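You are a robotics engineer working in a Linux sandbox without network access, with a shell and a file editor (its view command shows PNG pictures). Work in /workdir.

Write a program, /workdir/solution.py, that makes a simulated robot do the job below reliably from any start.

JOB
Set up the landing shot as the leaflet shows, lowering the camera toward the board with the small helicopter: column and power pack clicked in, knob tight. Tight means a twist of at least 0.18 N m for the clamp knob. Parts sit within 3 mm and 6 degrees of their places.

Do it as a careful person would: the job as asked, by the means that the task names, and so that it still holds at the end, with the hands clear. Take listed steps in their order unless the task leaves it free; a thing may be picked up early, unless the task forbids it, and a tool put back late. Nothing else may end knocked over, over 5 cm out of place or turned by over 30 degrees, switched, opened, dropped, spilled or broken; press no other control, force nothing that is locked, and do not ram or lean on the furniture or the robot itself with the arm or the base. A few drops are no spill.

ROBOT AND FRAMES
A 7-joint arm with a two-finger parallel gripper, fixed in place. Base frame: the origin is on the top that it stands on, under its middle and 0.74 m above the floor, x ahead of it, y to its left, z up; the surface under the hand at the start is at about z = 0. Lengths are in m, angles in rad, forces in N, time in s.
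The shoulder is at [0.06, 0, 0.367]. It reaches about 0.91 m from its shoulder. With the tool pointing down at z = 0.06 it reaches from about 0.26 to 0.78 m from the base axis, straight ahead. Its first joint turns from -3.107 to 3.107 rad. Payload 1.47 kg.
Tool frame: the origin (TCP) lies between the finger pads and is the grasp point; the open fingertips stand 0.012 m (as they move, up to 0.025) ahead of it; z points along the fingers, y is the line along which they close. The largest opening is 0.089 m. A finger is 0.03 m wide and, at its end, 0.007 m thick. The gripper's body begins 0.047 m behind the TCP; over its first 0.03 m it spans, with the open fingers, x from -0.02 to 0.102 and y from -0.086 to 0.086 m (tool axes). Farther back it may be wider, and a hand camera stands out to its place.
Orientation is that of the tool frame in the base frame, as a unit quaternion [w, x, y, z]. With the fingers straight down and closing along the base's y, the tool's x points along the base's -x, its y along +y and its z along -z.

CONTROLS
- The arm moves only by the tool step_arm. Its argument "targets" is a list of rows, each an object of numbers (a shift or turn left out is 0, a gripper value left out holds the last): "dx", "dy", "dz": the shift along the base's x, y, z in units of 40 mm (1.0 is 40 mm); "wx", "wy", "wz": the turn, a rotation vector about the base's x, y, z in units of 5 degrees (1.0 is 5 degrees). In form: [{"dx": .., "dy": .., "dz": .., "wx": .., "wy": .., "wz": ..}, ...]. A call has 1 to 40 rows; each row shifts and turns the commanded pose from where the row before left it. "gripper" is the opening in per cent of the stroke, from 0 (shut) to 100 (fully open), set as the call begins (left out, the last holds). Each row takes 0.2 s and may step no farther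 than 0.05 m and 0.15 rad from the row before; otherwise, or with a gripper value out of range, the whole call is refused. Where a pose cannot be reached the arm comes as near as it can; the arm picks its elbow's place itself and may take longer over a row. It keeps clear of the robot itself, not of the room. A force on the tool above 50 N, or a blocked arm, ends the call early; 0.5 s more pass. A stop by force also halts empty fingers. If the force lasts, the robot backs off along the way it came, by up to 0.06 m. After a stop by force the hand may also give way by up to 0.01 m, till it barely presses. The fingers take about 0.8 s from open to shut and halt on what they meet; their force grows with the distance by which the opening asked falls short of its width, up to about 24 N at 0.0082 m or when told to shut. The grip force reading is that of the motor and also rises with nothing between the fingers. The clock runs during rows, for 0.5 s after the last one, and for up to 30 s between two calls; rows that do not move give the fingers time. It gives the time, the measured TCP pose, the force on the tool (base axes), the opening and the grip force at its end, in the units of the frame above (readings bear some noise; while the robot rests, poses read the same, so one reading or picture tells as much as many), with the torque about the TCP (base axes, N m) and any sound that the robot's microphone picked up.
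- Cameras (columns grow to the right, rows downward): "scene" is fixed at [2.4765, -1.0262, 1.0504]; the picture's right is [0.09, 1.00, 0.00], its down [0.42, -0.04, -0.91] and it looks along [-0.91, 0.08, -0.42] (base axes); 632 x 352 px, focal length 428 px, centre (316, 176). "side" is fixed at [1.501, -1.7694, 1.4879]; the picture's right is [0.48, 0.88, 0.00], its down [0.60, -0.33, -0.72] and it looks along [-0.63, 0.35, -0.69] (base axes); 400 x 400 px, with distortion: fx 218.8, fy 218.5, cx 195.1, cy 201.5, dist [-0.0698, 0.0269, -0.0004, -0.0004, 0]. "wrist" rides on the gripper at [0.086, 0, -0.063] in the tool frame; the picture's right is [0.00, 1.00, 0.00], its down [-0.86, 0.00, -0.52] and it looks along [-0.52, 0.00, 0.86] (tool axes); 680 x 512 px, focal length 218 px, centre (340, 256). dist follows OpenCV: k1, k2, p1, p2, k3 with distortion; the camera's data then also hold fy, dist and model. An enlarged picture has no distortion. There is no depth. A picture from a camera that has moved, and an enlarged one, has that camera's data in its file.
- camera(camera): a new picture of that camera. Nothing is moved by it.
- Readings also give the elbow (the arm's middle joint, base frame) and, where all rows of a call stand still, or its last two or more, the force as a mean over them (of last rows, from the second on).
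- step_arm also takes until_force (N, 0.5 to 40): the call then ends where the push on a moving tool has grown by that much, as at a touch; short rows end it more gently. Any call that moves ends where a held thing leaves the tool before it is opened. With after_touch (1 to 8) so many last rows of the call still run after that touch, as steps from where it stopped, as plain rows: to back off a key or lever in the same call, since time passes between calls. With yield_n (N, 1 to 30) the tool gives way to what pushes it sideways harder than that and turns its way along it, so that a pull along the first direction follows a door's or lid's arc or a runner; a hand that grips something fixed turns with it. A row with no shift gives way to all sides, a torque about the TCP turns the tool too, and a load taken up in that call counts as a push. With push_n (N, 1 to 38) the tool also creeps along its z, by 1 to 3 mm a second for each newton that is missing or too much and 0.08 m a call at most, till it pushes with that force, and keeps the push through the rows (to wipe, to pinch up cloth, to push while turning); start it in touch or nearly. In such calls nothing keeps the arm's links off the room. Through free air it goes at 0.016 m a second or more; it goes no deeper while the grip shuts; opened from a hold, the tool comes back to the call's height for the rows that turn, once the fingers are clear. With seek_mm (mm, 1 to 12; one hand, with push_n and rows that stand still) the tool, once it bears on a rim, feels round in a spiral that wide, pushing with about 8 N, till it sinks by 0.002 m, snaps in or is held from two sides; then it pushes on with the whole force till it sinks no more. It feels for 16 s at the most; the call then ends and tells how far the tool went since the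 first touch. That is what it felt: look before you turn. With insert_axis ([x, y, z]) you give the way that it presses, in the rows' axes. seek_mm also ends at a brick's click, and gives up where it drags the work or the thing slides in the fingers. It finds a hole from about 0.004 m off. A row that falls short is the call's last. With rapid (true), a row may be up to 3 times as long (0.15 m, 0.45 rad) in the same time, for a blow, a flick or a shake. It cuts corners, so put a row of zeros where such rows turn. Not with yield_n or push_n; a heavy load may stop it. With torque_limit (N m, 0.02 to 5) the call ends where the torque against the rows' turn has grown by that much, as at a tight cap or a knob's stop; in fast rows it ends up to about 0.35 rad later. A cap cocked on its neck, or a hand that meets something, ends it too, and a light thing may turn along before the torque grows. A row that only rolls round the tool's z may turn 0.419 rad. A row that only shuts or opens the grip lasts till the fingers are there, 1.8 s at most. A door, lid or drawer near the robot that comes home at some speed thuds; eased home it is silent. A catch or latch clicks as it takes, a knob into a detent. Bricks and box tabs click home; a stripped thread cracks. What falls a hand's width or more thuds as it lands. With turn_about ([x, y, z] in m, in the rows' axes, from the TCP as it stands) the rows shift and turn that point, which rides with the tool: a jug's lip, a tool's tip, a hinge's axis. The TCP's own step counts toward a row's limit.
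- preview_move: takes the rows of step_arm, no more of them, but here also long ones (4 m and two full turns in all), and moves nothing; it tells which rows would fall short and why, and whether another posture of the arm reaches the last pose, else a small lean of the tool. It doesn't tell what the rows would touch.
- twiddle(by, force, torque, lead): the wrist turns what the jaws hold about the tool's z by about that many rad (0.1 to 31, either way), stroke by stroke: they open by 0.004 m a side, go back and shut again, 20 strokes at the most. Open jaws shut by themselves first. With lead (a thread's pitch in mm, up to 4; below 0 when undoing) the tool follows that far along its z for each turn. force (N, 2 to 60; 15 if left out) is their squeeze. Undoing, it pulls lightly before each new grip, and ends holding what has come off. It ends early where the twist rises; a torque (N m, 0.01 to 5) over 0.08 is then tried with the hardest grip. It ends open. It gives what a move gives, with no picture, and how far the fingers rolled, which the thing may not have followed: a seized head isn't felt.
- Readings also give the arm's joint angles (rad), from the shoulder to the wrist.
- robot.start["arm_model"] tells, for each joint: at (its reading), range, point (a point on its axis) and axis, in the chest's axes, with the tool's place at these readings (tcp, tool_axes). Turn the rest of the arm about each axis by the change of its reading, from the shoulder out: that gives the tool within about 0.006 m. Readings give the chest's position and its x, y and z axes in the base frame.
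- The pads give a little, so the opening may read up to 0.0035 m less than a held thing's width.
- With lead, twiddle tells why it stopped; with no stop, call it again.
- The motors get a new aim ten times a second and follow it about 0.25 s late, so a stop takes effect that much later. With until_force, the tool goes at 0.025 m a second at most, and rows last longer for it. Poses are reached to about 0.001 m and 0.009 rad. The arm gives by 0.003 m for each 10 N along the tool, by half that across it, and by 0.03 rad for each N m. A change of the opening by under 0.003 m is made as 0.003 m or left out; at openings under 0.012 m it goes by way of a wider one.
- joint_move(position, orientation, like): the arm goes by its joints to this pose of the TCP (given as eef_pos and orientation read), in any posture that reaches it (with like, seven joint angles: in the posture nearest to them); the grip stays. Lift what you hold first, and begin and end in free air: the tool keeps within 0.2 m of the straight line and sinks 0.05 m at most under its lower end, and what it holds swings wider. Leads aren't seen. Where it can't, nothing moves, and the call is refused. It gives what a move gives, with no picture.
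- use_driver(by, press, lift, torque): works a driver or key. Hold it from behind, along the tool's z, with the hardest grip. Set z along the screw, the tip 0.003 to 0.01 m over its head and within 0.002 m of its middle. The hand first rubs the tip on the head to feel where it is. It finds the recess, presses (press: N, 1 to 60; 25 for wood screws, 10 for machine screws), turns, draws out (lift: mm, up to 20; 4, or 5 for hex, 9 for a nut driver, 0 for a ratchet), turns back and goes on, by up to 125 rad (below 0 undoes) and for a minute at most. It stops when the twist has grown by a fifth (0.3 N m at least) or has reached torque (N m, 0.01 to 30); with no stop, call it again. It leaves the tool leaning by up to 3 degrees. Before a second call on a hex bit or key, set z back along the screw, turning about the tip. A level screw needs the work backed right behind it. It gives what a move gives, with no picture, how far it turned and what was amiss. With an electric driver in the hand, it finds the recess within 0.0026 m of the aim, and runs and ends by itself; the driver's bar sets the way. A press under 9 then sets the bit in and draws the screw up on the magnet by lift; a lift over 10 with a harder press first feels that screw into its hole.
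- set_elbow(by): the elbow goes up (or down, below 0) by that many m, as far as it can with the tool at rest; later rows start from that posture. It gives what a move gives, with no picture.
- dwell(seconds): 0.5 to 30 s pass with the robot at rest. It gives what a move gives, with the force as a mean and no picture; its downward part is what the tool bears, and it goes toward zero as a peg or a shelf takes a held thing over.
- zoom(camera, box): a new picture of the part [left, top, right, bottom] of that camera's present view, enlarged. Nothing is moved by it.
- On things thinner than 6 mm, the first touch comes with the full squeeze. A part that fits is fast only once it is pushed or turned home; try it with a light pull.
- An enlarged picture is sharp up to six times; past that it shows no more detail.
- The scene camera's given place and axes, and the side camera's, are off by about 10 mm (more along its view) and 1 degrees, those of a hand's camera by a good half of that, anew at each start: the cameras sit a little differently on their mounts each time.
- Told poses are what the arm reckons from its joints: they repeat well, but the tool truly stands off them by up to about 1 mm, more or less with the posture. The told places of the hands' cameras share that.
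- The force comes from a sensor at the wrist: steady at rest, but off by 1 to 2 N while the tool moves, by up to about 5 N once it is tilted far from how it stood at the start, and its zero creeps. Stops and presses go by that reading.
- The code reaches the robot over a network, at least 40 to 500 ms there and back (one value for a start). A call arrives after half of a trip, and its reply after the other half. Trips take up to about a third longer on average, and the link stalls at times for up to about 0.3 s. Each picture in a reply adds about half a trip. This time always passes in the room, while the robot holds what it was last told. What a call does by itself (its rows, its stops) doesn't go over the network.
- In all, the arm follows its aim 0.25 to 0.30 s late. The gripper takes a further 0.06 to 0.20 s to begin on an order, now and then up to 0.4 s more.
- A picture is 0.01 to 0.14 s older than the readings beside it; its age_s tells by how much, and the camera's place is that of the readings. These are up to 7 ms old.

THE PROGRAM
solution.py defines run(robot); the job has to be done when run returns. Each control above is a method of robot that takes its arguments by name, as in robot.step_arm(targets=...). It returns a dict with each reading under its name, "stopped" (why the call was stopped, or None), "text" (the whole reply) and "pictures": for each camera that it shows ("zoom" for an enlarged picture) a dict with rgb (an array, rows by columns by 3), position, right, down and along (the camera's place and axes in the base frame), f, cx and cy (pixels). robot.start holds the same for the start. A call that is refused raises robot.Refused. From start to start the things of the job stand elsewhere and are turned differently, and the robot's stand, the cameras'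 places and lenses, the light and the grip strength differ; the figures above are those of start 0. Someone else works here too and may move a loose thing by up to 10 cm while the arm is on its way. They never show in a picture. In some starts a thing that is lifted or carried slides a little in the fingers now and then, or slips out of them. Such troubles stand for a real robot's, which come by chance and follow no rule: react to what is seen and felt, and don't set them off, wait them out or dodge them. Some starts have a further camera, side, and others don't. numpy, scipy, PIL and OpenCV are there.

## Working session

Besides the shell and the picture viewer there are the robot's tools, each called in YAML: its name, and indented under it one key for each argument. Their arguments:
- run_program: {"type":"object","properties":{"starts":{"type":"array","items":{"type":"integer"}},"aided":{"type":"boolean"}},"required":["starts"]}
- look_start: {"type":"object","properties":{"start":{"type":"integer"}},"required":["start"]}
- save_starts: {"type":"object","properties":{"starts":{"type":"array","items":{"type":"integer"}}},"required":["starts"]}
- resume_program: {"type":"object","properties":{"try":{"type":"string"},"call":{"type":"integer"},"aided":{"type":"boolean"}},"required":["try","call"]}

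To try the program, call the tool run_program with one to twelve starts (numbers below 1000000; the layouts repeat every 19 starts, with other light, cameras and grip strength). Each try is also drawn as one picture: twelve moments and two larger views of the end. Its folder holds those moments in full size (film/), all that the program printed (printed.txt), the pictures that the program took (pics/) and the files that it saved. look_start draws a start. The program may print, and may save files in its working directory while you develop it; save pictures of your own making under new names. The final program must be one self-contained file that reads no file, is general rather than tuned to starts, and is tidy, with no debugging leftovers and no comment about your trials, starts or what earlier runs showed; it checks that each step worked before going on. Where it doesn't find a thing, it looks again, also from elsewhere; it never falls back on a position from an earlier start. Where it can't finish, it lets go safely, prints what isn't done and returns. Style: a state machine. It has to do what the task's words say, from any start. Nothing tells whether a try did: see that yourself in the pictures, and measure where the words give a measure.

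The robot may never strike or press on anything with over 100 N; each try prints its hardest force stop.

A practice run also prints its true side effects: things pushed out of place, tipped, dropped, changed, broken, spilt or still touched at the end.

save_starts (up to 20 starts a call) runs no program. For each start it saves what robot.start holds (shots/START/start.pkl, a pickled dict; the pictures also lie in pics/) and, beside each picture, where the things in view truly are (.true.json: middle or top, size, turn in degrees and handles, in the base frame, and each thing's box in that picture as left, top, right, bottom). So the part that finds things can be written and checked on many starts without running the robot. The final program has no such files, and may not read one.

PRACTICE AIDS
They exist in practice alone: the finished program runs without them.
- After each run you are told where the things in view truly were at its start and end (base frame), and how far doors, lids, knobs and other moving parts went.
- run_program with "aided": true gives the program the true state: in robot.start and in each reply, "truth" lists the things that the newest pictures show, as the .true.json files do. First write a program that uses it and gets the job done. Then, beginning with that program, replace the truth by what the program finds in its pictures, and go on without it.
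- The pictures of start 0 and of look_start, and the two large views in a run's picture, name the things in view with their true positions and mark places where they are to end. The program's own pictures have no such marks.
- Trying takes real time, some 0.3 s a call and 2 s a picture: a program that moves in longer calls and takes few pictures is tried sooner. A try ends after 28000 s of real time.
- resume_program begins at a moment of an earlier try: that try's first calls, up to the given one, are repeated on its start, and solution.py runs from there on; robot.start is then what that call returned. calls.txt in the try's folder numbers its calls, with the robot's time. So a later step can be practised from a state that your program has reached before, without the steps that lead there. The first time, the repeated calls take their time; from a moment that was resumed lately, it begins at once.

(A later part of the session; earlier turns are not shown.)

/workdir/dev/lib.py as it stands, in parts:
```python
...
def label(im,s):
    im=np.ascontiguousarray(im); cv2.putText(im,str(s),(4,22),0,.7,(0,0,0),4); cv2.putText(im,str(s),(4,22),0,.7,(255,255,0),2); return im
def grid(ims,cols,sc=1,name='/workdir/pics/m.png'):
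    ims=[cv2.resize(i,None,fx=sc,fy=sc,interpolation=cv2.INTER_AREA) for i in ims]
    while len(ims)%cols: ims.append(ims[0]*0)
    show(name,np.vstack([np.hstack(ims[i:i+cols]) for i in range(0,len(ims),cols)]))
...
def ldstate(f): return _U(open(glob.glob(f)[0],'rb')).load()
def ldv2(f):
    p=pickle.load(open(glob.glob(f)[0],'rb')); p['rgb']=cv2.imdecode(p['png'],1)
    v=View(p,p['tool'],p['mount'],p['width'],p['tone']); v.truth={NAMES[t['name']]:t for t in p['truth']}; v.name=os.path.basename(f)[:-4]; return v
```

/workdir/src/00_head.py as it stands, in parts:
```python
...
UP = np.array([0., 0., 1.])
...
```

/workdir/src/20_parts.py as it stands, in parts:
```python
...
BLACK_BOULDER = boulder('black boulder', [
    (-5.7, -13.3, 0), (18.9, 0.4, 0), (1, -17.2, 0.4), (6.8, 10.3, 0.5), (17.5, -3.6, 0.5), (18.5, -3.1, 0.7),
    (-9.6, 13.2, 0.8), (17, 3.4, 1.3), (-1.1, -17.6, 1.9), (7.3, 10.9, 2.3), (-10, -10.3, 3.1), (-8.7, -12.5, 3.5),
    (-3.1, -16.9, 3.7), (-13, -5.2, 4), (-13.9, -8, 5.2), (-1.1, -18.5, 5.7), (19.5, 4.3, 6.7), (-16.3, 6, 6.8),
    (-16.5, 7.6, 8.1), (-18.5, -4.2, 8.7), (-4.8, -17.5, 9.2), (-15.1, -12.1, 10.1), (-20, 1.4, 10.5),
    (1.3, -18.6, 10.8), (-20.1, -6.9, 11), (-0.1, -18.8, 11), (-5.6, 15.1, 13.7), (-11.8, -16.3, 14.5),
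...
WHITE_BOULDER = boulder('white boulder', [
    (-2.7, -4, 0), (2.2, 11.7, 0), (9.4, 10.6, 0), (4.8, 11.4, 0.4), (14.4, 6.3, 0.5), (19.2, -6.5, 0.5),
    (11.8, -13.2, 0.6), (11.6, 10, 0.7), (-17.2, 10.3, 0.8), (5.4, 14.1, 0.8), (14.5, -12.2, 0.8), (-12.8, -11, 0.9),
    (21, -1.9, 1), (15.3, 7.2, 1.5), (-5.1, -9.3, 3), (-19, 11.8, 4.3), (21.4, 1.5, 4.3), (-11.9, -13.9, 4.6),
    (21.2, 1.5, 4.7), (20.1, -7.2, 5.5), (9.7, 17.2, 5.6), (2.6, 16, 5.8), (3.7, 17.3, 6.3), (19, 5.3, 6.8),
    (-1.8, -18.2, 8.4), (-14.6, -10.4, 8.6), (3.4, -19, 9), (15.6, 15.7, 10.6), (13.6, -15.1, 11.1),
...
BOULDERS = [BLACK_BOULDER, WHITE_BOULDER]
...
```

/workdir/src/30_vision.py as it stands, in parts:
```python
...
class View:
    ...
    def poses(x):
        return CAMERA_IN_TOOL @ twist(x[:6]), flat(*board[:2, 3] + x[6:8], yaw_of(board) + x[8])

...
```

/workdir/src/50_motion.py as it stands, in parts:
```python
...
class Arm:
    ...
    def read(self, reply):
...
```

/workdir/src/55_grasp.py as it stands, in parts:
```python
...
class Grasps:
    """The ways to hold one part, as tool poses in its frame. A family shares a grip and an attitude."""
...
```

```bash
cd /workdir && for s in 11 12; do grep -v "^   #.*swing" runs/028_start$s/trace.txt | awk '/TROUBLE/{n++} n<1' | grep -v "locate.*survey_ [^b]" | tail -22 | cut -c1-170; done; python - <<'E'
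exec(open('/workdir/dev/lib.py').read())
for r in ('11','12'):
    s=ldstate(sorted(glob.glob(f'runs/028_start{r}/s*_pick*'))[0]); p=s['job']['part']; print(s['scene']['parts'][p].round(3), s['job']['grasp'], s['job']['stage'])
    g=Grasps(p,None); k=s['job']['grasp']; print(g.poses[k].round(4),g.widths[k],g.cost[k],g.depth[k])
for gr in BLACK_BOULDER.grips: print(gr.axis.round(2),gr.width.round(4),gr.points.mean(0).round(4))
E
```

```text
== find_board_ t 0 call 0 cpu 4
== calibrate_ t 0 call 1 cpu 5
== find_leaflet_ t 21.9 call 11 cpu 8
== survey_ t 25.5 call 13 cpu 8
  locate v009_survey_ black boulder 0.15 err [-330.6  269.7    0.1] -98.6
  locate v010_survey_ black boulder 0.16 err [-13.8  86.4   0.1] -102.6
  locate v011_survey_ black boulder 0.33 err [-215.4  366.1    0.1] -170.6
  locate v012_survey_ black boulder 0.1 err [-412.7  225.8    0.1] 135.2
  locate v017_survey_ bracket 0.84 err [-0.7  1.   0.1] -0.5
  locate v021_survey_ black boulder 0.98 err [-2.2 -0.5  0.1] 0.2
== choose_ t 44.0 call 36 cpu 19
== approach_black-boulder t 44.0 call 36 cpu 21
   #37 step_arm 1 [0 0 0] {'gripper': 72.864} -> [ 623.4 -355.5  339.4] F [ 0.1  0.  -0.1] T [  0. -30. -10.] w 64.7 
  locate v029_approach_black-boulder black boulder 0.73 err [-0.5  0.4  0.1] -1.4
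== pick_black-boulder t 50.1 call 40 cpu 21
   #41 step_arm 2 [  2.3   1.3 -20.6]  -> [ 602.5 -337.9   89.7] F [-0.2 -0.5 -0.3] T [ 40. -40.  10.] w 64.7 
  locate v030_pick_black-boulder black boulder 0.74 err [-0.   0.8  0.1] -1.5
   #44 step_arm 1 [ 0.3  0.3 -0.1]  -> [ 602.  -338.    89.5] F [-0.2 -0.2 -0.2] T [ 20. -30.  10.] w 64.7 
   #45 step_arm 12 [ 14.5 -21.4 -48.6] {'until_force': 5} -> [ 616.4 -359.5   41.1] F [-0.3  0.1  0.1] T [  0. -30.   0.] w 64.7 
   #46 step_arm 1 [0 0 0] {'gripper': 0.0} -> [ 618.7 -360.8   46. ] F [ 0.6 -0.3  3.8] T [  30. -140.    0.] w 26.4 
   #47 step_arm 1 [0 0 0] {'gripper': 57.099} -> [ 618.7 -360.5   46.1] F [ 0.2 -0.4  0.6] T [  0. -30.   0.] w 50.8 
== find_board_ t 0 call 0 cpu 4
== calibrate_ t 0 call 1 cpu 5
== find_leaflet_ t 31.4 call 13 cpu 8
== survey_ t 35.4 call 15 cpu 8
  locate v009_survey_ black boulder 0.13 err [-837.4 -308.4    0.1] -26.8
  locate v010_survey_ black boulder 0.37 err [  4.9 -93.2   0.1] -65.5
  locate v011_survey_ black boulder 0.75 err [ 3.6 -0.3  0.1] -0.1
  locate v014_survey_ bracket 0.89 err [-0.  -1.5  0.3] 0.1
== choose_ t 56.8 call 31 cpu 19
== approach_black-boulder t 56.8 call 31 cpu 20
   #32 step_arm 1 [0 0 0] {'gripper': 74.585} -> [655.4  11.5 332.3] F [-0.1  0.2  0.8] T [ 0. 20.  0.] w 66.0 
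  locate v022_approach_black-boulder black boulder 0.68 err [-0.6  0.6  0.1] -0.5
== pick_black-boulder t 65.3 call 35 cpu 21
   #36 step_arm 1 [ -4.3   1.  -12.2]  -> [660.4  71.1  93.4] F [ 0.1  0.3 -0.3] T [-30.  10.   0.] w 66.0 
  locate v023_pick_black-boulder black boulder 0.71 err [-0.4  0.7  0.2] -0.5
   #39 step_arm 1 [0.2 0.1 0.1]  -> [660.2  71.1  93.1] F [ 0.1  0.3 -0.2] T [-40.  20.   0.] w 66.0 
   #40 step_arm 11 [ -1.    1.8 -54.9] {'until_force': 5} -> [659.4  73.5  38.5] F [ 0.   0.4 -0.3] T [-50.   0.   0.] w 66.0 
   #41 step_arm 1 [0 0 0] {'gripper': 0.0} -> [664.1  73.7  46.5] F [0.4 0.5 6.1] T [160. -50. -20.] w 25.7 
   #42 step_arm 1 [0 0 0] {'gripper': 58.819} -> [666.4  73.3  50.8] F [-0.1  0.2  1.3] T [-10. -30.   0.] w 52.3 
[[-0.992 -0.13   0.007  0.615]
 [ 0.129 -0.991 -0.037 -0.357]
 [ 0.012 -0.036  0.999 -0.   ]
 [ 0.     0.     0.     1.   ]] 1563 None
[[-0.5567  0.766  -0.3214 -0.0012]
 [ 0.6634  0.6428  0.383   0.0013]
 [ 0.5     0.     -0.866   0.0411]
 [ 0.      0.      0.      1.    ]] 0.042703675555977705 0.38037492258857253 0.006
[[-0.976  0.215  0.019  0.658]
 [-0.216 -0.976 -0.032  0.075]
 [ 0.012 -0.036  0.999 -0.   ]
 [ 0.     0.     0.     1.   ]] 586 None
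[[-0.342   0.9397  0.     -0.0003]
 [ 0.9397  0.342   0.      0.0015]
 [ 0.      0.     -1.      0.0386]
 [ 0.      0.      0.      1.    ]] 0.044231472585196545 0.18910731345224036 0.006
[1. 0. 0.] 0.0406 [-0.0001  0.0023  0.0148]
[0.94 0.34 0.  ] 0.0442 [-0.0003  0.0015  0.0208]
[0.77 0.64 0.  ] 0.0427 [-0.0014  0.0016  0.0206]
[0.5  0.87 0.  ] 0.0381 [ 0.0008 -0.001   0.0184]
[0.17 0.98 0.  ] 0.0356 [ 0.0009 -0.0002  0.0207]
[-0.17  0.98  0.  ] 0.0352 [-0.0001 -0.0002  0.0227]
[-0.5   0.87  0.  ] 0.0334 [0.0017 0.0008 0.0253]
[-0.77  0.64  0.  ] 0.0345 [-0.0011 -0.0017  0.0247]
[-0.94  0.34  0.  ] 0.0372 [0.0004 0.001  0.0259]
[ 0.88  0.   -0.48] 0.0418 [0.0012 0.0039 0.0123]
[ 0.76  0.44 -0.48] 0.041 [ 0.0011 -0.0036  0.0121]
[ 0.44  0.76 -0.48] 0.0349 [ 0.0008 -0.0015  0.0142]
[ 0.    0.88 -0.48] 0.0349 [-0.0054 -0.0022  0.0109]
[-0.44  0.76 -0.48] 0.0391 [-0.002  -0.0012  0.013 ]
[-0.76  0.44 -0.48] 0.0412 [-0.0017 -0.0017  0.0188]
[0.88 0.   0.48] 0.0418 [-0.0018 -0.0061  0.0224]
[0.76 0.44 0.48] 0.0437 [-0.0011  0.0013  0.0204]
[0.44 0.76 0.48] 0.0403 [ 0.0037 -0.0011  0.0146]
[0.   0.88 0.48] 0.0399 [-0.0037 -0.001   0.0144]
[-0.44  0.76  0.48] 0.0382 [-0.003  -0.0015  0.0139]
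[-0.76  0.44  0.48] 0.0398 [0.0042 0.0042 0.0145]
[ 0.23  0.39 -0.89] 0.0296 [0.0085 0.0007 0.0139]
[0.45 0.   0.89] 0.0374 [0.0026 0.0053 0.0155]
[0.23 0.39 0.89] 0.0381 [ 0.0076 -0.0074  0.0159]
[-0.23  0.39  0.89] 0.0353 [0.0077 0.003  0.0144]
[ 0.  0. -1.] 0.0295 [0.0095 0.0081 0.0159]
```

```bash
cd /workdir && ls runs/028_start12/v02* runs/028_start11/v03* runs/028_start10/v0[34]* | tr '\n' ' '; cat > /tmp/a.py <<'E'
exec(open('/workdir/dev/lib.py').read())
ims=[]
for r,n in (('12',23),('12',25),('12',29),('12',30),('11',32),('11',34),('11',36),('9',12)):
    v=ldv2(glob.glob(f'runs/028_start{r}/v{n:03d}*.pkl')[0]); t=v.truth[BLACK_BOULDER]; print(r,n,t['centre'],t['yaw'],t['tilt'],t.get('size'))
    f=glob.glob(f'runs/028_start{r}/v{n:03d}*.jpg'); im=cv2.imread(f[0])[...,::-1] if f else v.rgb
    ims.append(label(cv2.resize(im,(680,512)),f'{r} {n}'))
grid(ims,4,.6)
E
python /tmp/a.py
```

```text
runs/028_start10/v030_align_black-boulder.jpg runs/028_start10/v030_align_black-boulder.pkl runs/028_start10/v031_check_black-boulder.jpg runs/028_start10/v031_check_black-boulder.pkl runs/028_start10/v032_check_black-boulder.jpg runs/028_start10/v032_check_black-boulder.pkl runs/028_start10/v033_approach_white-boulder.pkl runs/028_start10/v034_approach_white-boulder.jpg runs/028_start10/v034_approach_white-boulder.pkl runs/028_start10/v035_pick_white-boulder.jpg runs/028_start10/v035_pick_white-boulder.pkl runs/028_start10/v036_carry_white-boulder.jpg runs/028_start10/v036_carry_white-boulder.pkl runs/028_start10/v037_survey_white-boulder.pkl runs/028_start10/v038_survey_white-boulder.jpg runs/028_start10/v038_survey_white-boulder.pkl runs/028_start10/v039_approach_white-boulder.pkl runs/028_start10/v040_approach_white-boulder.jpg runs/028_start10/v040_approach_white-boulder.pkl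 runs/028_start10/v041_pick_white-boulder.jpg runs/028_start10/v041_pick_white-boulder.pkl runs/028_start10/v042_carry_white-boulder.jpg runs/028_start10/v042_carry_white-boulder.pkl runs/028_start10/v043_set_down_white-boulder.jpg runs/028_start10/v043_set_down_white-boulder.pkl runs/028_start10/v044_approach_white-boulder.pkl runs/028_start10/v045_approach_white-boulder.pkl runs/028_start10/v046_survey_white-boulder.pkl runs/028_start10/v047_survey_white-boulder.pkl runs/028_start10/v048_survey_white-boulder.pkl runs/028_start10/v049_survey_white-boulder.pkl runs/028_start11/v030_pick_black-boulder.jpg runs/028_start11/v030_pick_black-boulder.pkl runs/028_start11/v031_approach_black-boulder.pkl runs/028_start11/v032_approach_black-boulder.jpg runs/028_start11/v032_approach_black-boulder.pkl runs/028_start11/v033_approach_black-boulder.pkl runs/028_start11/v034_approach_black-boulder.jpg runs/028_start11/v034_approach_black-boulder.pkl runs/028_start11/v035_approach_black-boulder.pkl runs/028_start11/v036_approach_black-boulder.jpg runs/028_start11/v036_approach_black-boulder.pkl runs/028_start12/v020_survey_.jpg runs/028_start12/v020_survey_.pkl runs/028_start12/v021_approach_black-boulder.pkl runs/028_start12/v022_approach_black-boulder.jpg runs/028_start12/v022_approach_black-boulder.pkl runs/028_start12/v023_pick_black-boulder.jpg runs/028_start12/v023_pick_black-boulder.pkl runs/028_start12/v024_approach_black-boulder.pkl runs/028_start12/v025_approach_black-boulder.pkl runs/028_start12/v026_survey_black-boulder.pkl runs/028_start12/v027_survey_black-boulder.pkl runs/028_start12/v028_survey_black-boulder.pkl runs/028_start12/v029_survey_black-boulder.pkl 12 23 [0.659, 0.075, 0.015] -167.0 0 [0.042, 0.035, 0.03]
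12 25 [0.673, 0.081, 0.017] -168.0 39 [0.042, 0.035, 0.03]
12 29 [0.673, 0.081, 0.017] -168.0 39 [0.042, 0.035, 0.03]
12 30 [0.673, 0.081, 0.017] -168.0 39 [0.042, 0.035, 0.03]
11 32 [0.62, -0.356, 0.017] 171.0 39 [0.042, 0.035, 0.03]
11 34 [0.62, -0.356, 0.017] 171.0 39 [0.042, 0.035, 0.03]
11 36 [0.62, -0.356, 0.017] 171.0 39 [0.042, 0.035, 0.03]
9 12 [0.59, 0.28, 0.015] -108.0 0 [0.042, 0.035, 0.03]
```

View /workdir/pics/m.png

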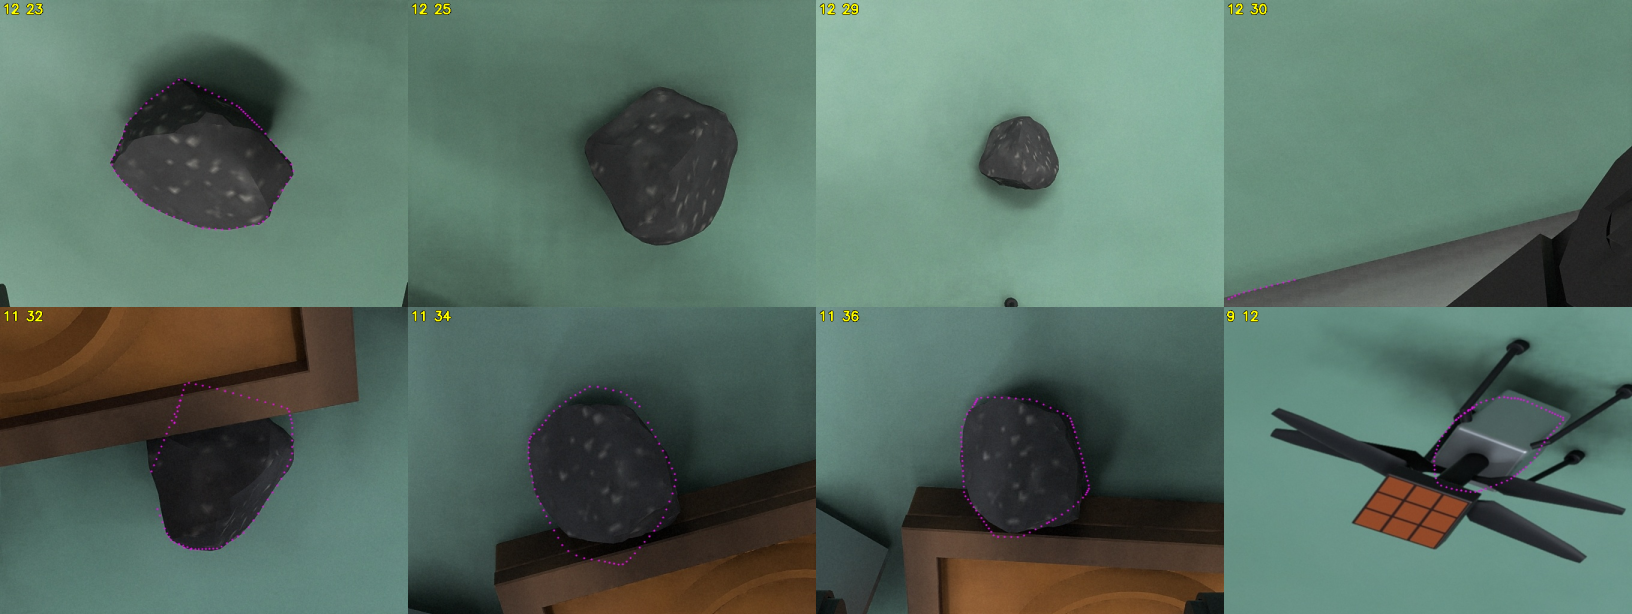

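```bash
cd /workdir && cat > /tmp/a.py <<'E'
exec(open('/workdir/dev/lib.py').read())
for p in BOULDERS:
    V=p.shape.v; H=ConvexHull(V); c0=V.mean(0); vol=np.abs(np.linalg.det(V[H.simplices]-c0)); cen=((V[H.simplices].sum(1)+c0)/4*vol[:,None]).sum(0)/vol.sum()
    print(p.name,'centroid',1000*cen,'size',1000*np.ptp(V,axis=0))
    v=V-cen; out=[]
    for n in np.unique(np.round(H.equations[:,:3],4),axis=0):
        R=Rot.align_vectors([-UP],[n])[0].as_matrix(); P=v@R.T
        foot=ConvexHull(P[P[:,2]<P[:,2].min()+.0004,:2],qhull_options='QJ'); m=-foot.equations[:,2].max()
        if m>-.003: out.append((np.degrees(np.arccos(-n[2])),np.degrees(np.arctan2(n[1],n[0])),1000*m,-1000*P[:,2].min(),1000*((np.array([0,0,.015])-cen)@R.T)[2]-1000*P[:,2].min()))
    print(np.array(sorted(out)).round(1))
for r,n,p in (('12',25,BLACK_BOULDER),('12',29,BLACK_BOULDER),('11',34,BLACK_BOULDER),('10',38,WHITE_BOULDER),('10',45,WHITE_BOULDER)):
    v=ldv2(glob.glob(f'runs/028_start{r}/v{n:03d}*.pkl')[0]); print(v.truth[p])
E
python /tmp/a.py; sed -n 1,84p src/10_shapes.py; sed -n '1,/^def fit/p' src/30_vision.py
```

```text
black boulder centroid [ 1.1497 -0.0716 13.8824] size [41.9 36.3 30.6]
[[   1.8  119.1    8.5   13.6   14.7]
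 [   2.1  108.3    8.6   13.7   14.8]
 [  31.7 -174.4   -0.3   16.1   16.4]
 [  37.9  -50.2   -2.1   18.7   20. ]
 [  40.6 -179.    -3.    16.8   16.9]
 [  42.1  179.4   -2.5   17.    17.1]
 [  45.5 -164.7   -2.3   17.9   17.9]
 [  46.8   52.4   -1.6   17.7   18.9]
 [  48.5 -117.6   -0.5   20.4   20.7]
 [  50.9 -148.5   -2.5   18.7   18.6]
 [  57.2 -140.7    0.4   19.    18.9]
 [  59.2  158.4   -2.1   19.5   19.1]
 [  61.5  161.1   -2.1   19.6   19.2]
 [  66.1 -125.4    2.4   19.1   19. ]
 [  69.1 -123.5    3.1   19.1   19. ]
 [  72.9   56.     1.4   15.4   16.3]
 [  73.5   57.2    1.1   15.3   16.2]
 [  74.1   80.8    3.7   14.5   15. ]
 [  76.4   83.7   -2.8   14.7   15.1]
 [  76.5 -179.9   -1.8   21.4   20.5]
 [  77.6 -111.8    1.5   19.3   19.2]
 [  80.3 -109.5    0.4   19.2   19.1]
 [  82.4  -51.     4.    14.9   15.8]
 [  82.7  -50.7    5.7   14.9   15.8]
 [  85.   -46.9   -2.3   15.1   16.1]
 [  85.4  -82.5   -1.9   18.6   18.9]
 [  86.8 -132.3   -2.5   21.2   20.5]
 [  88.1  119.7   -0.4   17.3   16.7]
 [  88.4  -98.4    1.3   18.8   18.7]
 [  90.2  -10.3    1.8   17.6   18.7]
 [  90.4  128.7    2.4   17.    16.2]
 [  91.2  -96.7    0.3   18.7   18.6]
 [  93.9  132.4   -0.9   17.1   16.2]
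 [  94.4  133.7   -0.5   17.2   16.3]
 [  95.   -81.2   -0.6   18.    18.1]
 [  95.9 -122.3   -0.3   20.6   19.9]
 [  96.1  -82.9    0.    18.    18.1]
 [  98.6  167.7   -0.5   20.2   18.9]
 [ 104.2  170.1   -1.9   20.6   19.2]
 [ 109.8   63.1   -1.7   20.4   20.5]
 [ 112.4  -68.    -0.9   18.6   18.6]
 [ 113.7  -69.1   -0.3   18.6   18.6]
 [ 116.7  -91.9   -2.1   18.1   17.6]
 [ 119.5   66.6   -0.2   20.4   20.2]
 [ 122.5  -97.5   -2.5   17.6   16.9]
 [ 122.6    1.3   -2.7   22.8   23.2]
 [ 128.3   93.8   -2.    19.4   18.5]
 [ 136.9   96.5   -1.    18.8   17.9]
 [ 137.7   66.1   -2.    19.9   19.3]
 [ 143.5   79.5   -0.3   19.2   18.4]
 [ 143.8  111.4   -1.7   18.2   17. ]
 [ 150.6   40.2   -2.4   20.6   20. ]
 [ 158.2 -136.9   13.2   11.3   10. ]
 [ 158.3 -137.2   13.2   11.3   10. ]
 [ 158.7 -137.    13.1   11.3   10. ]]
white boulder centroid [ 0.6725  1.082  12.6674] size [42.2 36.3 30.8]
[[   0.    -0.     0.6   12.7   15. ]
 [   1.6  -39.6    2.    12.7   15. ]
 [   2.3  -62.3   -0.2   12.8   15.1]
 [   2.6  162.6    1.2   12.7   15. ]
 [  38.3   40.2   -2.5   18.1   20.7]
 [  44.3   57.7   -0.7   17.9   20.5]
 [  44.6   56.6   -0.6   18.    20.5]
 [  51.   -95.7    0.9   17.8   18.4]
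 [  52.4   45.2   -0.4   18.4   20.8]
 [  56.    33.9   -1.8   19.1   21.4]
 [  56.6   42.9    1.    18.6   20.9]
 [  58.    99.5    2.2   16.5   18.6]
 [  60.2   35.8   -2.    19.    21.1]
 [  62.6  101.1    0.3   16.5   18.4]
 [  62.6  101.1    0.3   16.5   18.4]
 [  74.5  -68.6   -1.2   20.    19.8]
 [  77.4  -66.6    1.7   19.8   19.6]
 [  77.7  -20.1   -2.6   22.1   22.9]
 [  78.2 -166.5   -1.8   18.    17.6]
 [  78.3   27.1    0.5   20.    21.5]
 [  80.5 -151.    -2.4   19.3   18.6]
 [  81.6 -167.2    0.    17.8   17.3]
 [  82.6  -43.5   -0.4   20.5   20.6]
 [  88.1 -165.9    2.    17.7   16.9]
 [  90.8  -39.     1.4   20.2   20. ]
 [  94.2  -31.7    0.7   20.3   20.1]
 [  94.9 -166.9   -1.6   18.1   17. ]
 [ 100.2  143.    -0.6   24.5   24.2]
 [ 103.6   87.4   -1.7   14.4   14.9]
 [ 104.1   87.7   -1.8   14.3   14.8]
 [ 107.9   87.7    5.5   14.1   14.5]
 [ 108.8    3.6    8.2   16.9   16.9]
 [ 108.9    4.8    8.    16.9   16.8]
 [ 114.7  -74.1    1.4   16.7   15. ]
 [ 116.6 -118.5    2.8   14.3   12.1]
 [ 117.9 -119.5    2.5   14.3   12.1]
 [ 119.1  -66.2    1.1   16.7   15. ]
 [ 119.8  -11.1   -2.7   18.6   17.8]
 [ 120.6  -65.     1.5   16.7   15. ]
 [ 122.   -34.3   -1.3   19.2   18. ]
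 [ 126.9  -67.2   -1.8   17.1   15.1]
 [ 127.4  -67.6   -1.6   17.1   15.1]
 [ 128.5 -136.6    2.    14.4   11.9]
 [ 129.   -76.1   -0.9   17.3   15.2]
 [ 132.3   78.1   -1.8   16.1   15.5]
 [ 144.4   71.4   -0.4   16.2   15. ]
 [ 157.5   61.2    0.8   15.6   14. ]
 [ 161.8   61.5    0.5   15.6   13.8]]
{'name': 'black boulder', 'centre': [0.673, 0.081, 0.017], 'size': [0.042, 0.035, 0.03], 'yaw': -168.0, 'tilt': 39, 'foot_top_z': [-0.009, 0.042]}
{'name': 'black boulder', 'centre': [0.673, 0.081, 0.017], 'size': [0.042, 0.035, 0.03], 'yaw': -168.0, 'tilt': 39, 'foot_top_z': [-0.009, 0.042]}
{'name': 'black boulder', 'centre': [0.62, -0.356, 0.017], 'size': [0.042, 0.035, 0.03], 'yaw': 171.0, 'tilt': 39, 'foot_top_z': [-0.009, 0.042]}
{'name': 'white boulder', 'centre': [0.589, 0.007, 0.016], 'size': [0.042, 0.034, 0.03], 'yaw': 150.0, 'tilt': 109, 'foot_top_z': [-0.01, 0.043]}
{'name': 'white boulder', 'centre': [0.459, -0.173, 0.014], 'size': [0.042, 0.034, 0.03], 'yaw': 114.0, 'tilt': 102, 'foot_top_z': [-0.008, 0.037]}

# ------------------------------------------------------------------ meshes
def square(sx, sy, z, x=0., y=0.):
    return np.array([[x + a * sx / 2, y + b * sy / 2, z] for a, b in ((1, 1), (-1, 1), (-1, -1), (1, -1))])


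def rounded_square(side, r, z):
    a = np.arange(4) * np.pi / 6
    corner = np.column_stack([side / 2 - r + r * np.cos(a), side / 2 - r + r * np.sin(a), np.full(4, z)])
    return np.vstack([corner @ turn(0, 0, k * np.pi / 2).T for k in range(4)])


def circle(r, z, x=0., y=0., n=32):
    a = np.arange(n) * 2 * np.pi / n
    return np.column_stack([x + r * np.cos(a), y + r * np.sin(a), np.full(n, z)])


def loft(rings, hollow=False):
    """A solid through rings that rise along its outside; hollow joins the last ring to the first."""
    n, m = len(rings[0]), len(rings)
    faces = []
    for k in range(m if hollow else m - 1):
        a, b = k * n, (k + 1) % m * n
        faces += [[a + i, a + (i + 1) % n, b + (i + 1) % n, b + i] for i in range(n)]
    if not hollow:
        faces += [list(range(n))[::-1], list(range((m - 1) * n, m * n))]
    return np.vstack(rings), faces


def block(sx, sy, z0, z1, x=0., y=0.):
    return loft([square(sx, sy, z0, x, y), square(sx, sy, z1, x, y)])


def post(r, z0, z1, x=0., y=0., n=32):
    return loft([circle(r, z0, x, y, n), circle(r, z1, x, y, n)])


def tube(profile, x=0., y=0.):
    return loft([circle(r, z, x, y) for r, z in profile], hollow=True)


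def rod(a, b, r):
    a, b = np.array(a), np.array(b)
    ring = circle(r, 0, n=8) @ Rot.align_vectors([b - a], [UP])[0].as_matrix().T
    return loft([a + ring, b + ring])


def lump(points, core=None):
    """The convex hull of points, or with a core the solid round it that has them all for corners."""
    points = np.reshape(points, (-1, 3))
    hull = ConvexHull(points if core is None else unit(points - core))
    faces = [list(f if np.cross(*(hull.points[f[1:]] - hull.points[f[0]])) @ n[:3] > 0 else f[::-1])
             for f, n in zip(hull.simplices, hull.equations)]
    return points, faces


def turned(solid, *w, to=(0, 0, 0)):
    return apply(frame(turn(*w), to), solid[0]), solid[1]


class Shape:
    """A mesh, given in mm, with sample points along the edges that can show in a picture."""

    def __init__(self, *solids, spacing=2., crease=0.6):
        self.pieces, triangles, edges, first = [], [], {}, 0
        for v, faces in solids:
            for face in faces:
                c = v[face] - v[face].mean(0)
                normal = unit(np.cross(c, np.roll(c, -1, 0)).sum(0))
                f = [first + i for i in face]
                triangles += [[f[0], f[i], f[i + 1]] for i in range(1, len(f) - 1)]
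                for a, b in zip(f, f[1:] + f[:1]):
                    edges.setdefault((min(a, b), max(a, b)), []).append(normal)
            self.pieces.append(slice(first, first + len(v)))
            first += len(v)
        self.v, self.triangles = np.vstack([v for v, _ in solids]) / 1000, np.array(triangles)
        rows = []
        for (a, b), normals in edges.items():
            if normals[0] @ normals[-1] < 0.99999:
                along = self.v[b] - self.v[a]
                n = max(1, round(1000 * norm(along) / spacing))
                rows += [[self.v[a] + (i + 0.5) / n * along, unit(along), normals[0], normals[-1]] for i in range(n)]
        self.points, self.along, self.n1, self.n2 = np.array(rows).transpose(1, 0, 2)
        self.sharp = (self.n1 * self.n2).sum(1) < np.cos(crease)

# ------------------------------------------------------------------ vision
def sort_colours(rgb, tone):
    """The table's tone (taken from the picture where it shows enough), and masks of the colours judged by it."""
    log = np.log(cv2.GaussianBlur(rgb.astype(np.float32), (0, 0), 0.8) + 6)
    tones = np.dstack([log[..., 0] - log[..., 1], log[..., 2] - log[..., 1], log[..., 1]])
    usual, spread = ((-0.33, -0.12, 5.), (0.19, 0.18, 0.8)) if tone is None else (tone, (0.07, 0.07, 0.5))
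    green = (np.abs(tones - usual) < spread).all(2)
    tone = np.median(tones[green], axis=0) if green.mean() > 0.04 else np.array(usual)
    red, blue, light = np.moveaxis(tones - tone, 2, 0)
    grey = (red > 0.1) & (red < 0.44) & (blue > -0.08) & (blue < 0.28)
    yellow = (blue < -0.4) & (red + 0.5 * blue < 0.27)
    return tone, {'table': (np.abs(red + 0.05) < 0.14) & (np.abs(blue) < 0.14) & (light > -1.2),
                  'pale': grey & (light > -0.55), 'dark': grey & (light < -0.2) | (red < 0.44) & (light < -1.2),
                  'blue': (blue > 0.3) & (red < 0.15), 'red': (red > 0.65) & (blue > -0.22), 'yellow': yellow,
                  'sand': (red > 0.5) & (blue < -0.28) & ~yellow}


class View:
    """One picture of the hand camera, with the pose of the tool and of the camera in the tool."""

    def __init__(self, picture, tool, mount, width, tone=None):
        self.rgb, self.f, self.c = picture['rgb'], picture['f'], np.array([picture['cx'], picture['cy']]) - 0.5
        self.tool, self.pose, self.hand = tool, tool @ mount, (hand_shape(width), tool)
        self.size = np.array(self.rgb.shape[1::-1])
        self.smooth = cv2.GaussianBlur(np.log(self.rgb.astype(np.float32) + 25), (0, 0), 0.9)
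        self.tone, self.colours = sort_colours(self.rgb, tone)

    def pixels(self, local):
        return self.f * local[..., :2] / np.maximum(local[..., 2:], 1e-3) + self.c

    def project(self, points):
        return self.pixels(apply(inv(self.pose), points))

    def contains(self, uv, border=3):
        return ((uv > border) & (uv < self.size - 1 - border)).all(-1)

    def pixel_size(self, point):
        return apply(inv(self.pose), point)[2] / self.f

    def on_level(self, uv, z):
        """Where the rays through these pixels meet the level z."""
        uv = np.atleast_2d(uv)
        rays = np.column_stack([(uv - self.c) / self.f, np.ones(len(uv))]) @ self.pose[:3, :3].T
        return self.pose[:3, 3] + rays * ((z - self.pose[2, 3]) / np.minimum(rays[:, 2], -1e-6))[:, None]

    def outline(self, bodies, grow=0):
        """The pixels that the (shape, pose) bodies cover, each of their pieces taken as convex."""
        mask = np.zeros(self.rgb.shape[:2], np.uint8)
        for shape, T in bodies:
            local = apply(inv(self.pose) @ T, shape.v)
            for piece in shape.pieces:
                front, back = local[piece][local[piece, 2] >= 0.01], local[piece][local[piece, 2] < 0.01]
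                if len(front):
                    share = (front[:, None, 2:] - 0.01) / (front[:, None, 2:] - back[:, 2:])
                    cuts = (front[:, None] + share * (back - front[:, None])).reshape(-1, 3)
                    uv = np.clip(self.pixels(np.vstack([front, cuts])), -30000, 30000)
                    cv2.fillConvexPoly(mask, cv2.convexHull(np.round(uv).astype(np.int32)), 1)
        return cv2.dilate(mask, np.ones((2 * grow + 1,) * 2, np.uint8)) > 0

    def hidden(self, points, bodies):
        """Which points lie behind a face of one of the (shape, pose) bodies."""
        out = np.zeros(len(points), bool)
        if not len(points):
            return out
        to_camera = inv(self.pose)
        local = apply(to_camera, points)
        rays, seen = unit(local), self.pixels(local)
        for shape, T in bodies:
            tri = apply(to_camera @ T, shape.v)[shape.triangles]
            uv = self.pixels(tri)
            normal = np.cross(tri[:, 1] - tri[:, 0], tri[:, 2] - tri[:, 0])
            depth = (normal * tri[:, 0]).sum(1)
            use = (depth < 0) & (uv.max(1) > seen.min(0)).all(1) & (uv.min(1) < seen.max(0)).all(1)
            if use.any():
                tri, normal, depth = tri[use], normal[use], depth[use]
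                inside = np.ones((len(points), len(tri)), bool)
                for k in range(3):
                    inside &= rays @ np.cross(tri[:, k], tri[:, k - 1]).T >= 0
                i, j = np.nonzero(inside)
                reach = depth[j] / np.minimum((rays[i] * normal[j]).sum(1), -1e-15)
                out[i[reach < norm(local[i]) - 0.0008]] = True
        return out

    def visible_edges(self, shape, T, others=()):
        """Indices of the edge samples that show as outline or crease."""
        eye = unit(apply(inv(T), self.pose[:3, 3]) - shape.points)
        f1, f2 = (shape.n1 * eye).sum(1) > 0, (shape.n2 * eye).sum(1) > 0
        local = apply(inv(self.pose) @ T, shape.points)
        use = ((f1 != f2) | (shape.sharp & f1)) & (local[:, 2] > 0.02) & self.contains(self.pixels(local))
        idx = np.nonzero(use & (np.abs((shape.along * eye).sum(1)) < 0.97))[0]
        return idx[~self.hidden(apply(T, shape.points[idx]), [(shape, T), self.hand, *others])]

    def edge_matches(self, shape, T, idx, reach):
        """For each sample its normal, and the three strongest edges across it: their places and weights."""
        uv = self.project(apply(T, shape.points[idx]))
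        tangent = unit(self.project(apply(T, shape.points[idx] + 1e-4 * shape.along[idx])) - uv)
        normal = tangent[:, ::-1] * [1, -1]
        colour = 0
        for side in (-2, 0, 2):
            grid = (uv + side * tangent)[:, None] + np.arange(-reach - 1, reach + 2)[:, None] * normal[:, None]
            colour = colour + cv2.remap(self.smooth, grid.astype(np.float32), None, cv2.INTER_LINEAR,
                                        borderMode=cv2.BORDER_REPLICATE)
        change = (colour[:, 2:] - colour[:, :-2]) / 6
        grey = change.mean(2, keepdims=True)
        g = np.sqrt(grey[..., 0] ** 2 + 3 * ((change - grey) ** 2).mean(2))
        left, mid, right = g[:, :-2], g[:, 1:-1], g[:, 2:]
        peak = np.where((mid >= left) & (mid > right), mid, 0)
        fine = np.arange(1 - reach, reach) + 0.5 * (left - right) / np.minimum(left - 2 * mid + right, -1e-9)
        best = np.argsort(-peak, 1)[:, :3]
        strength = np.take_along_axis(peak, best, 1)
        offset = np.where(strength > 0, np.take_along_axis(fine, best, 1), 1e3)
        return normal, (uv * normal).sum(1, keepdims=True) + offset, strength ** 2 / (strength ** 2 + 0.025 ** 2)


def fit(shape, guess, views, sigma, slack, others=(), pivot=None, blur=0.00015):
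```

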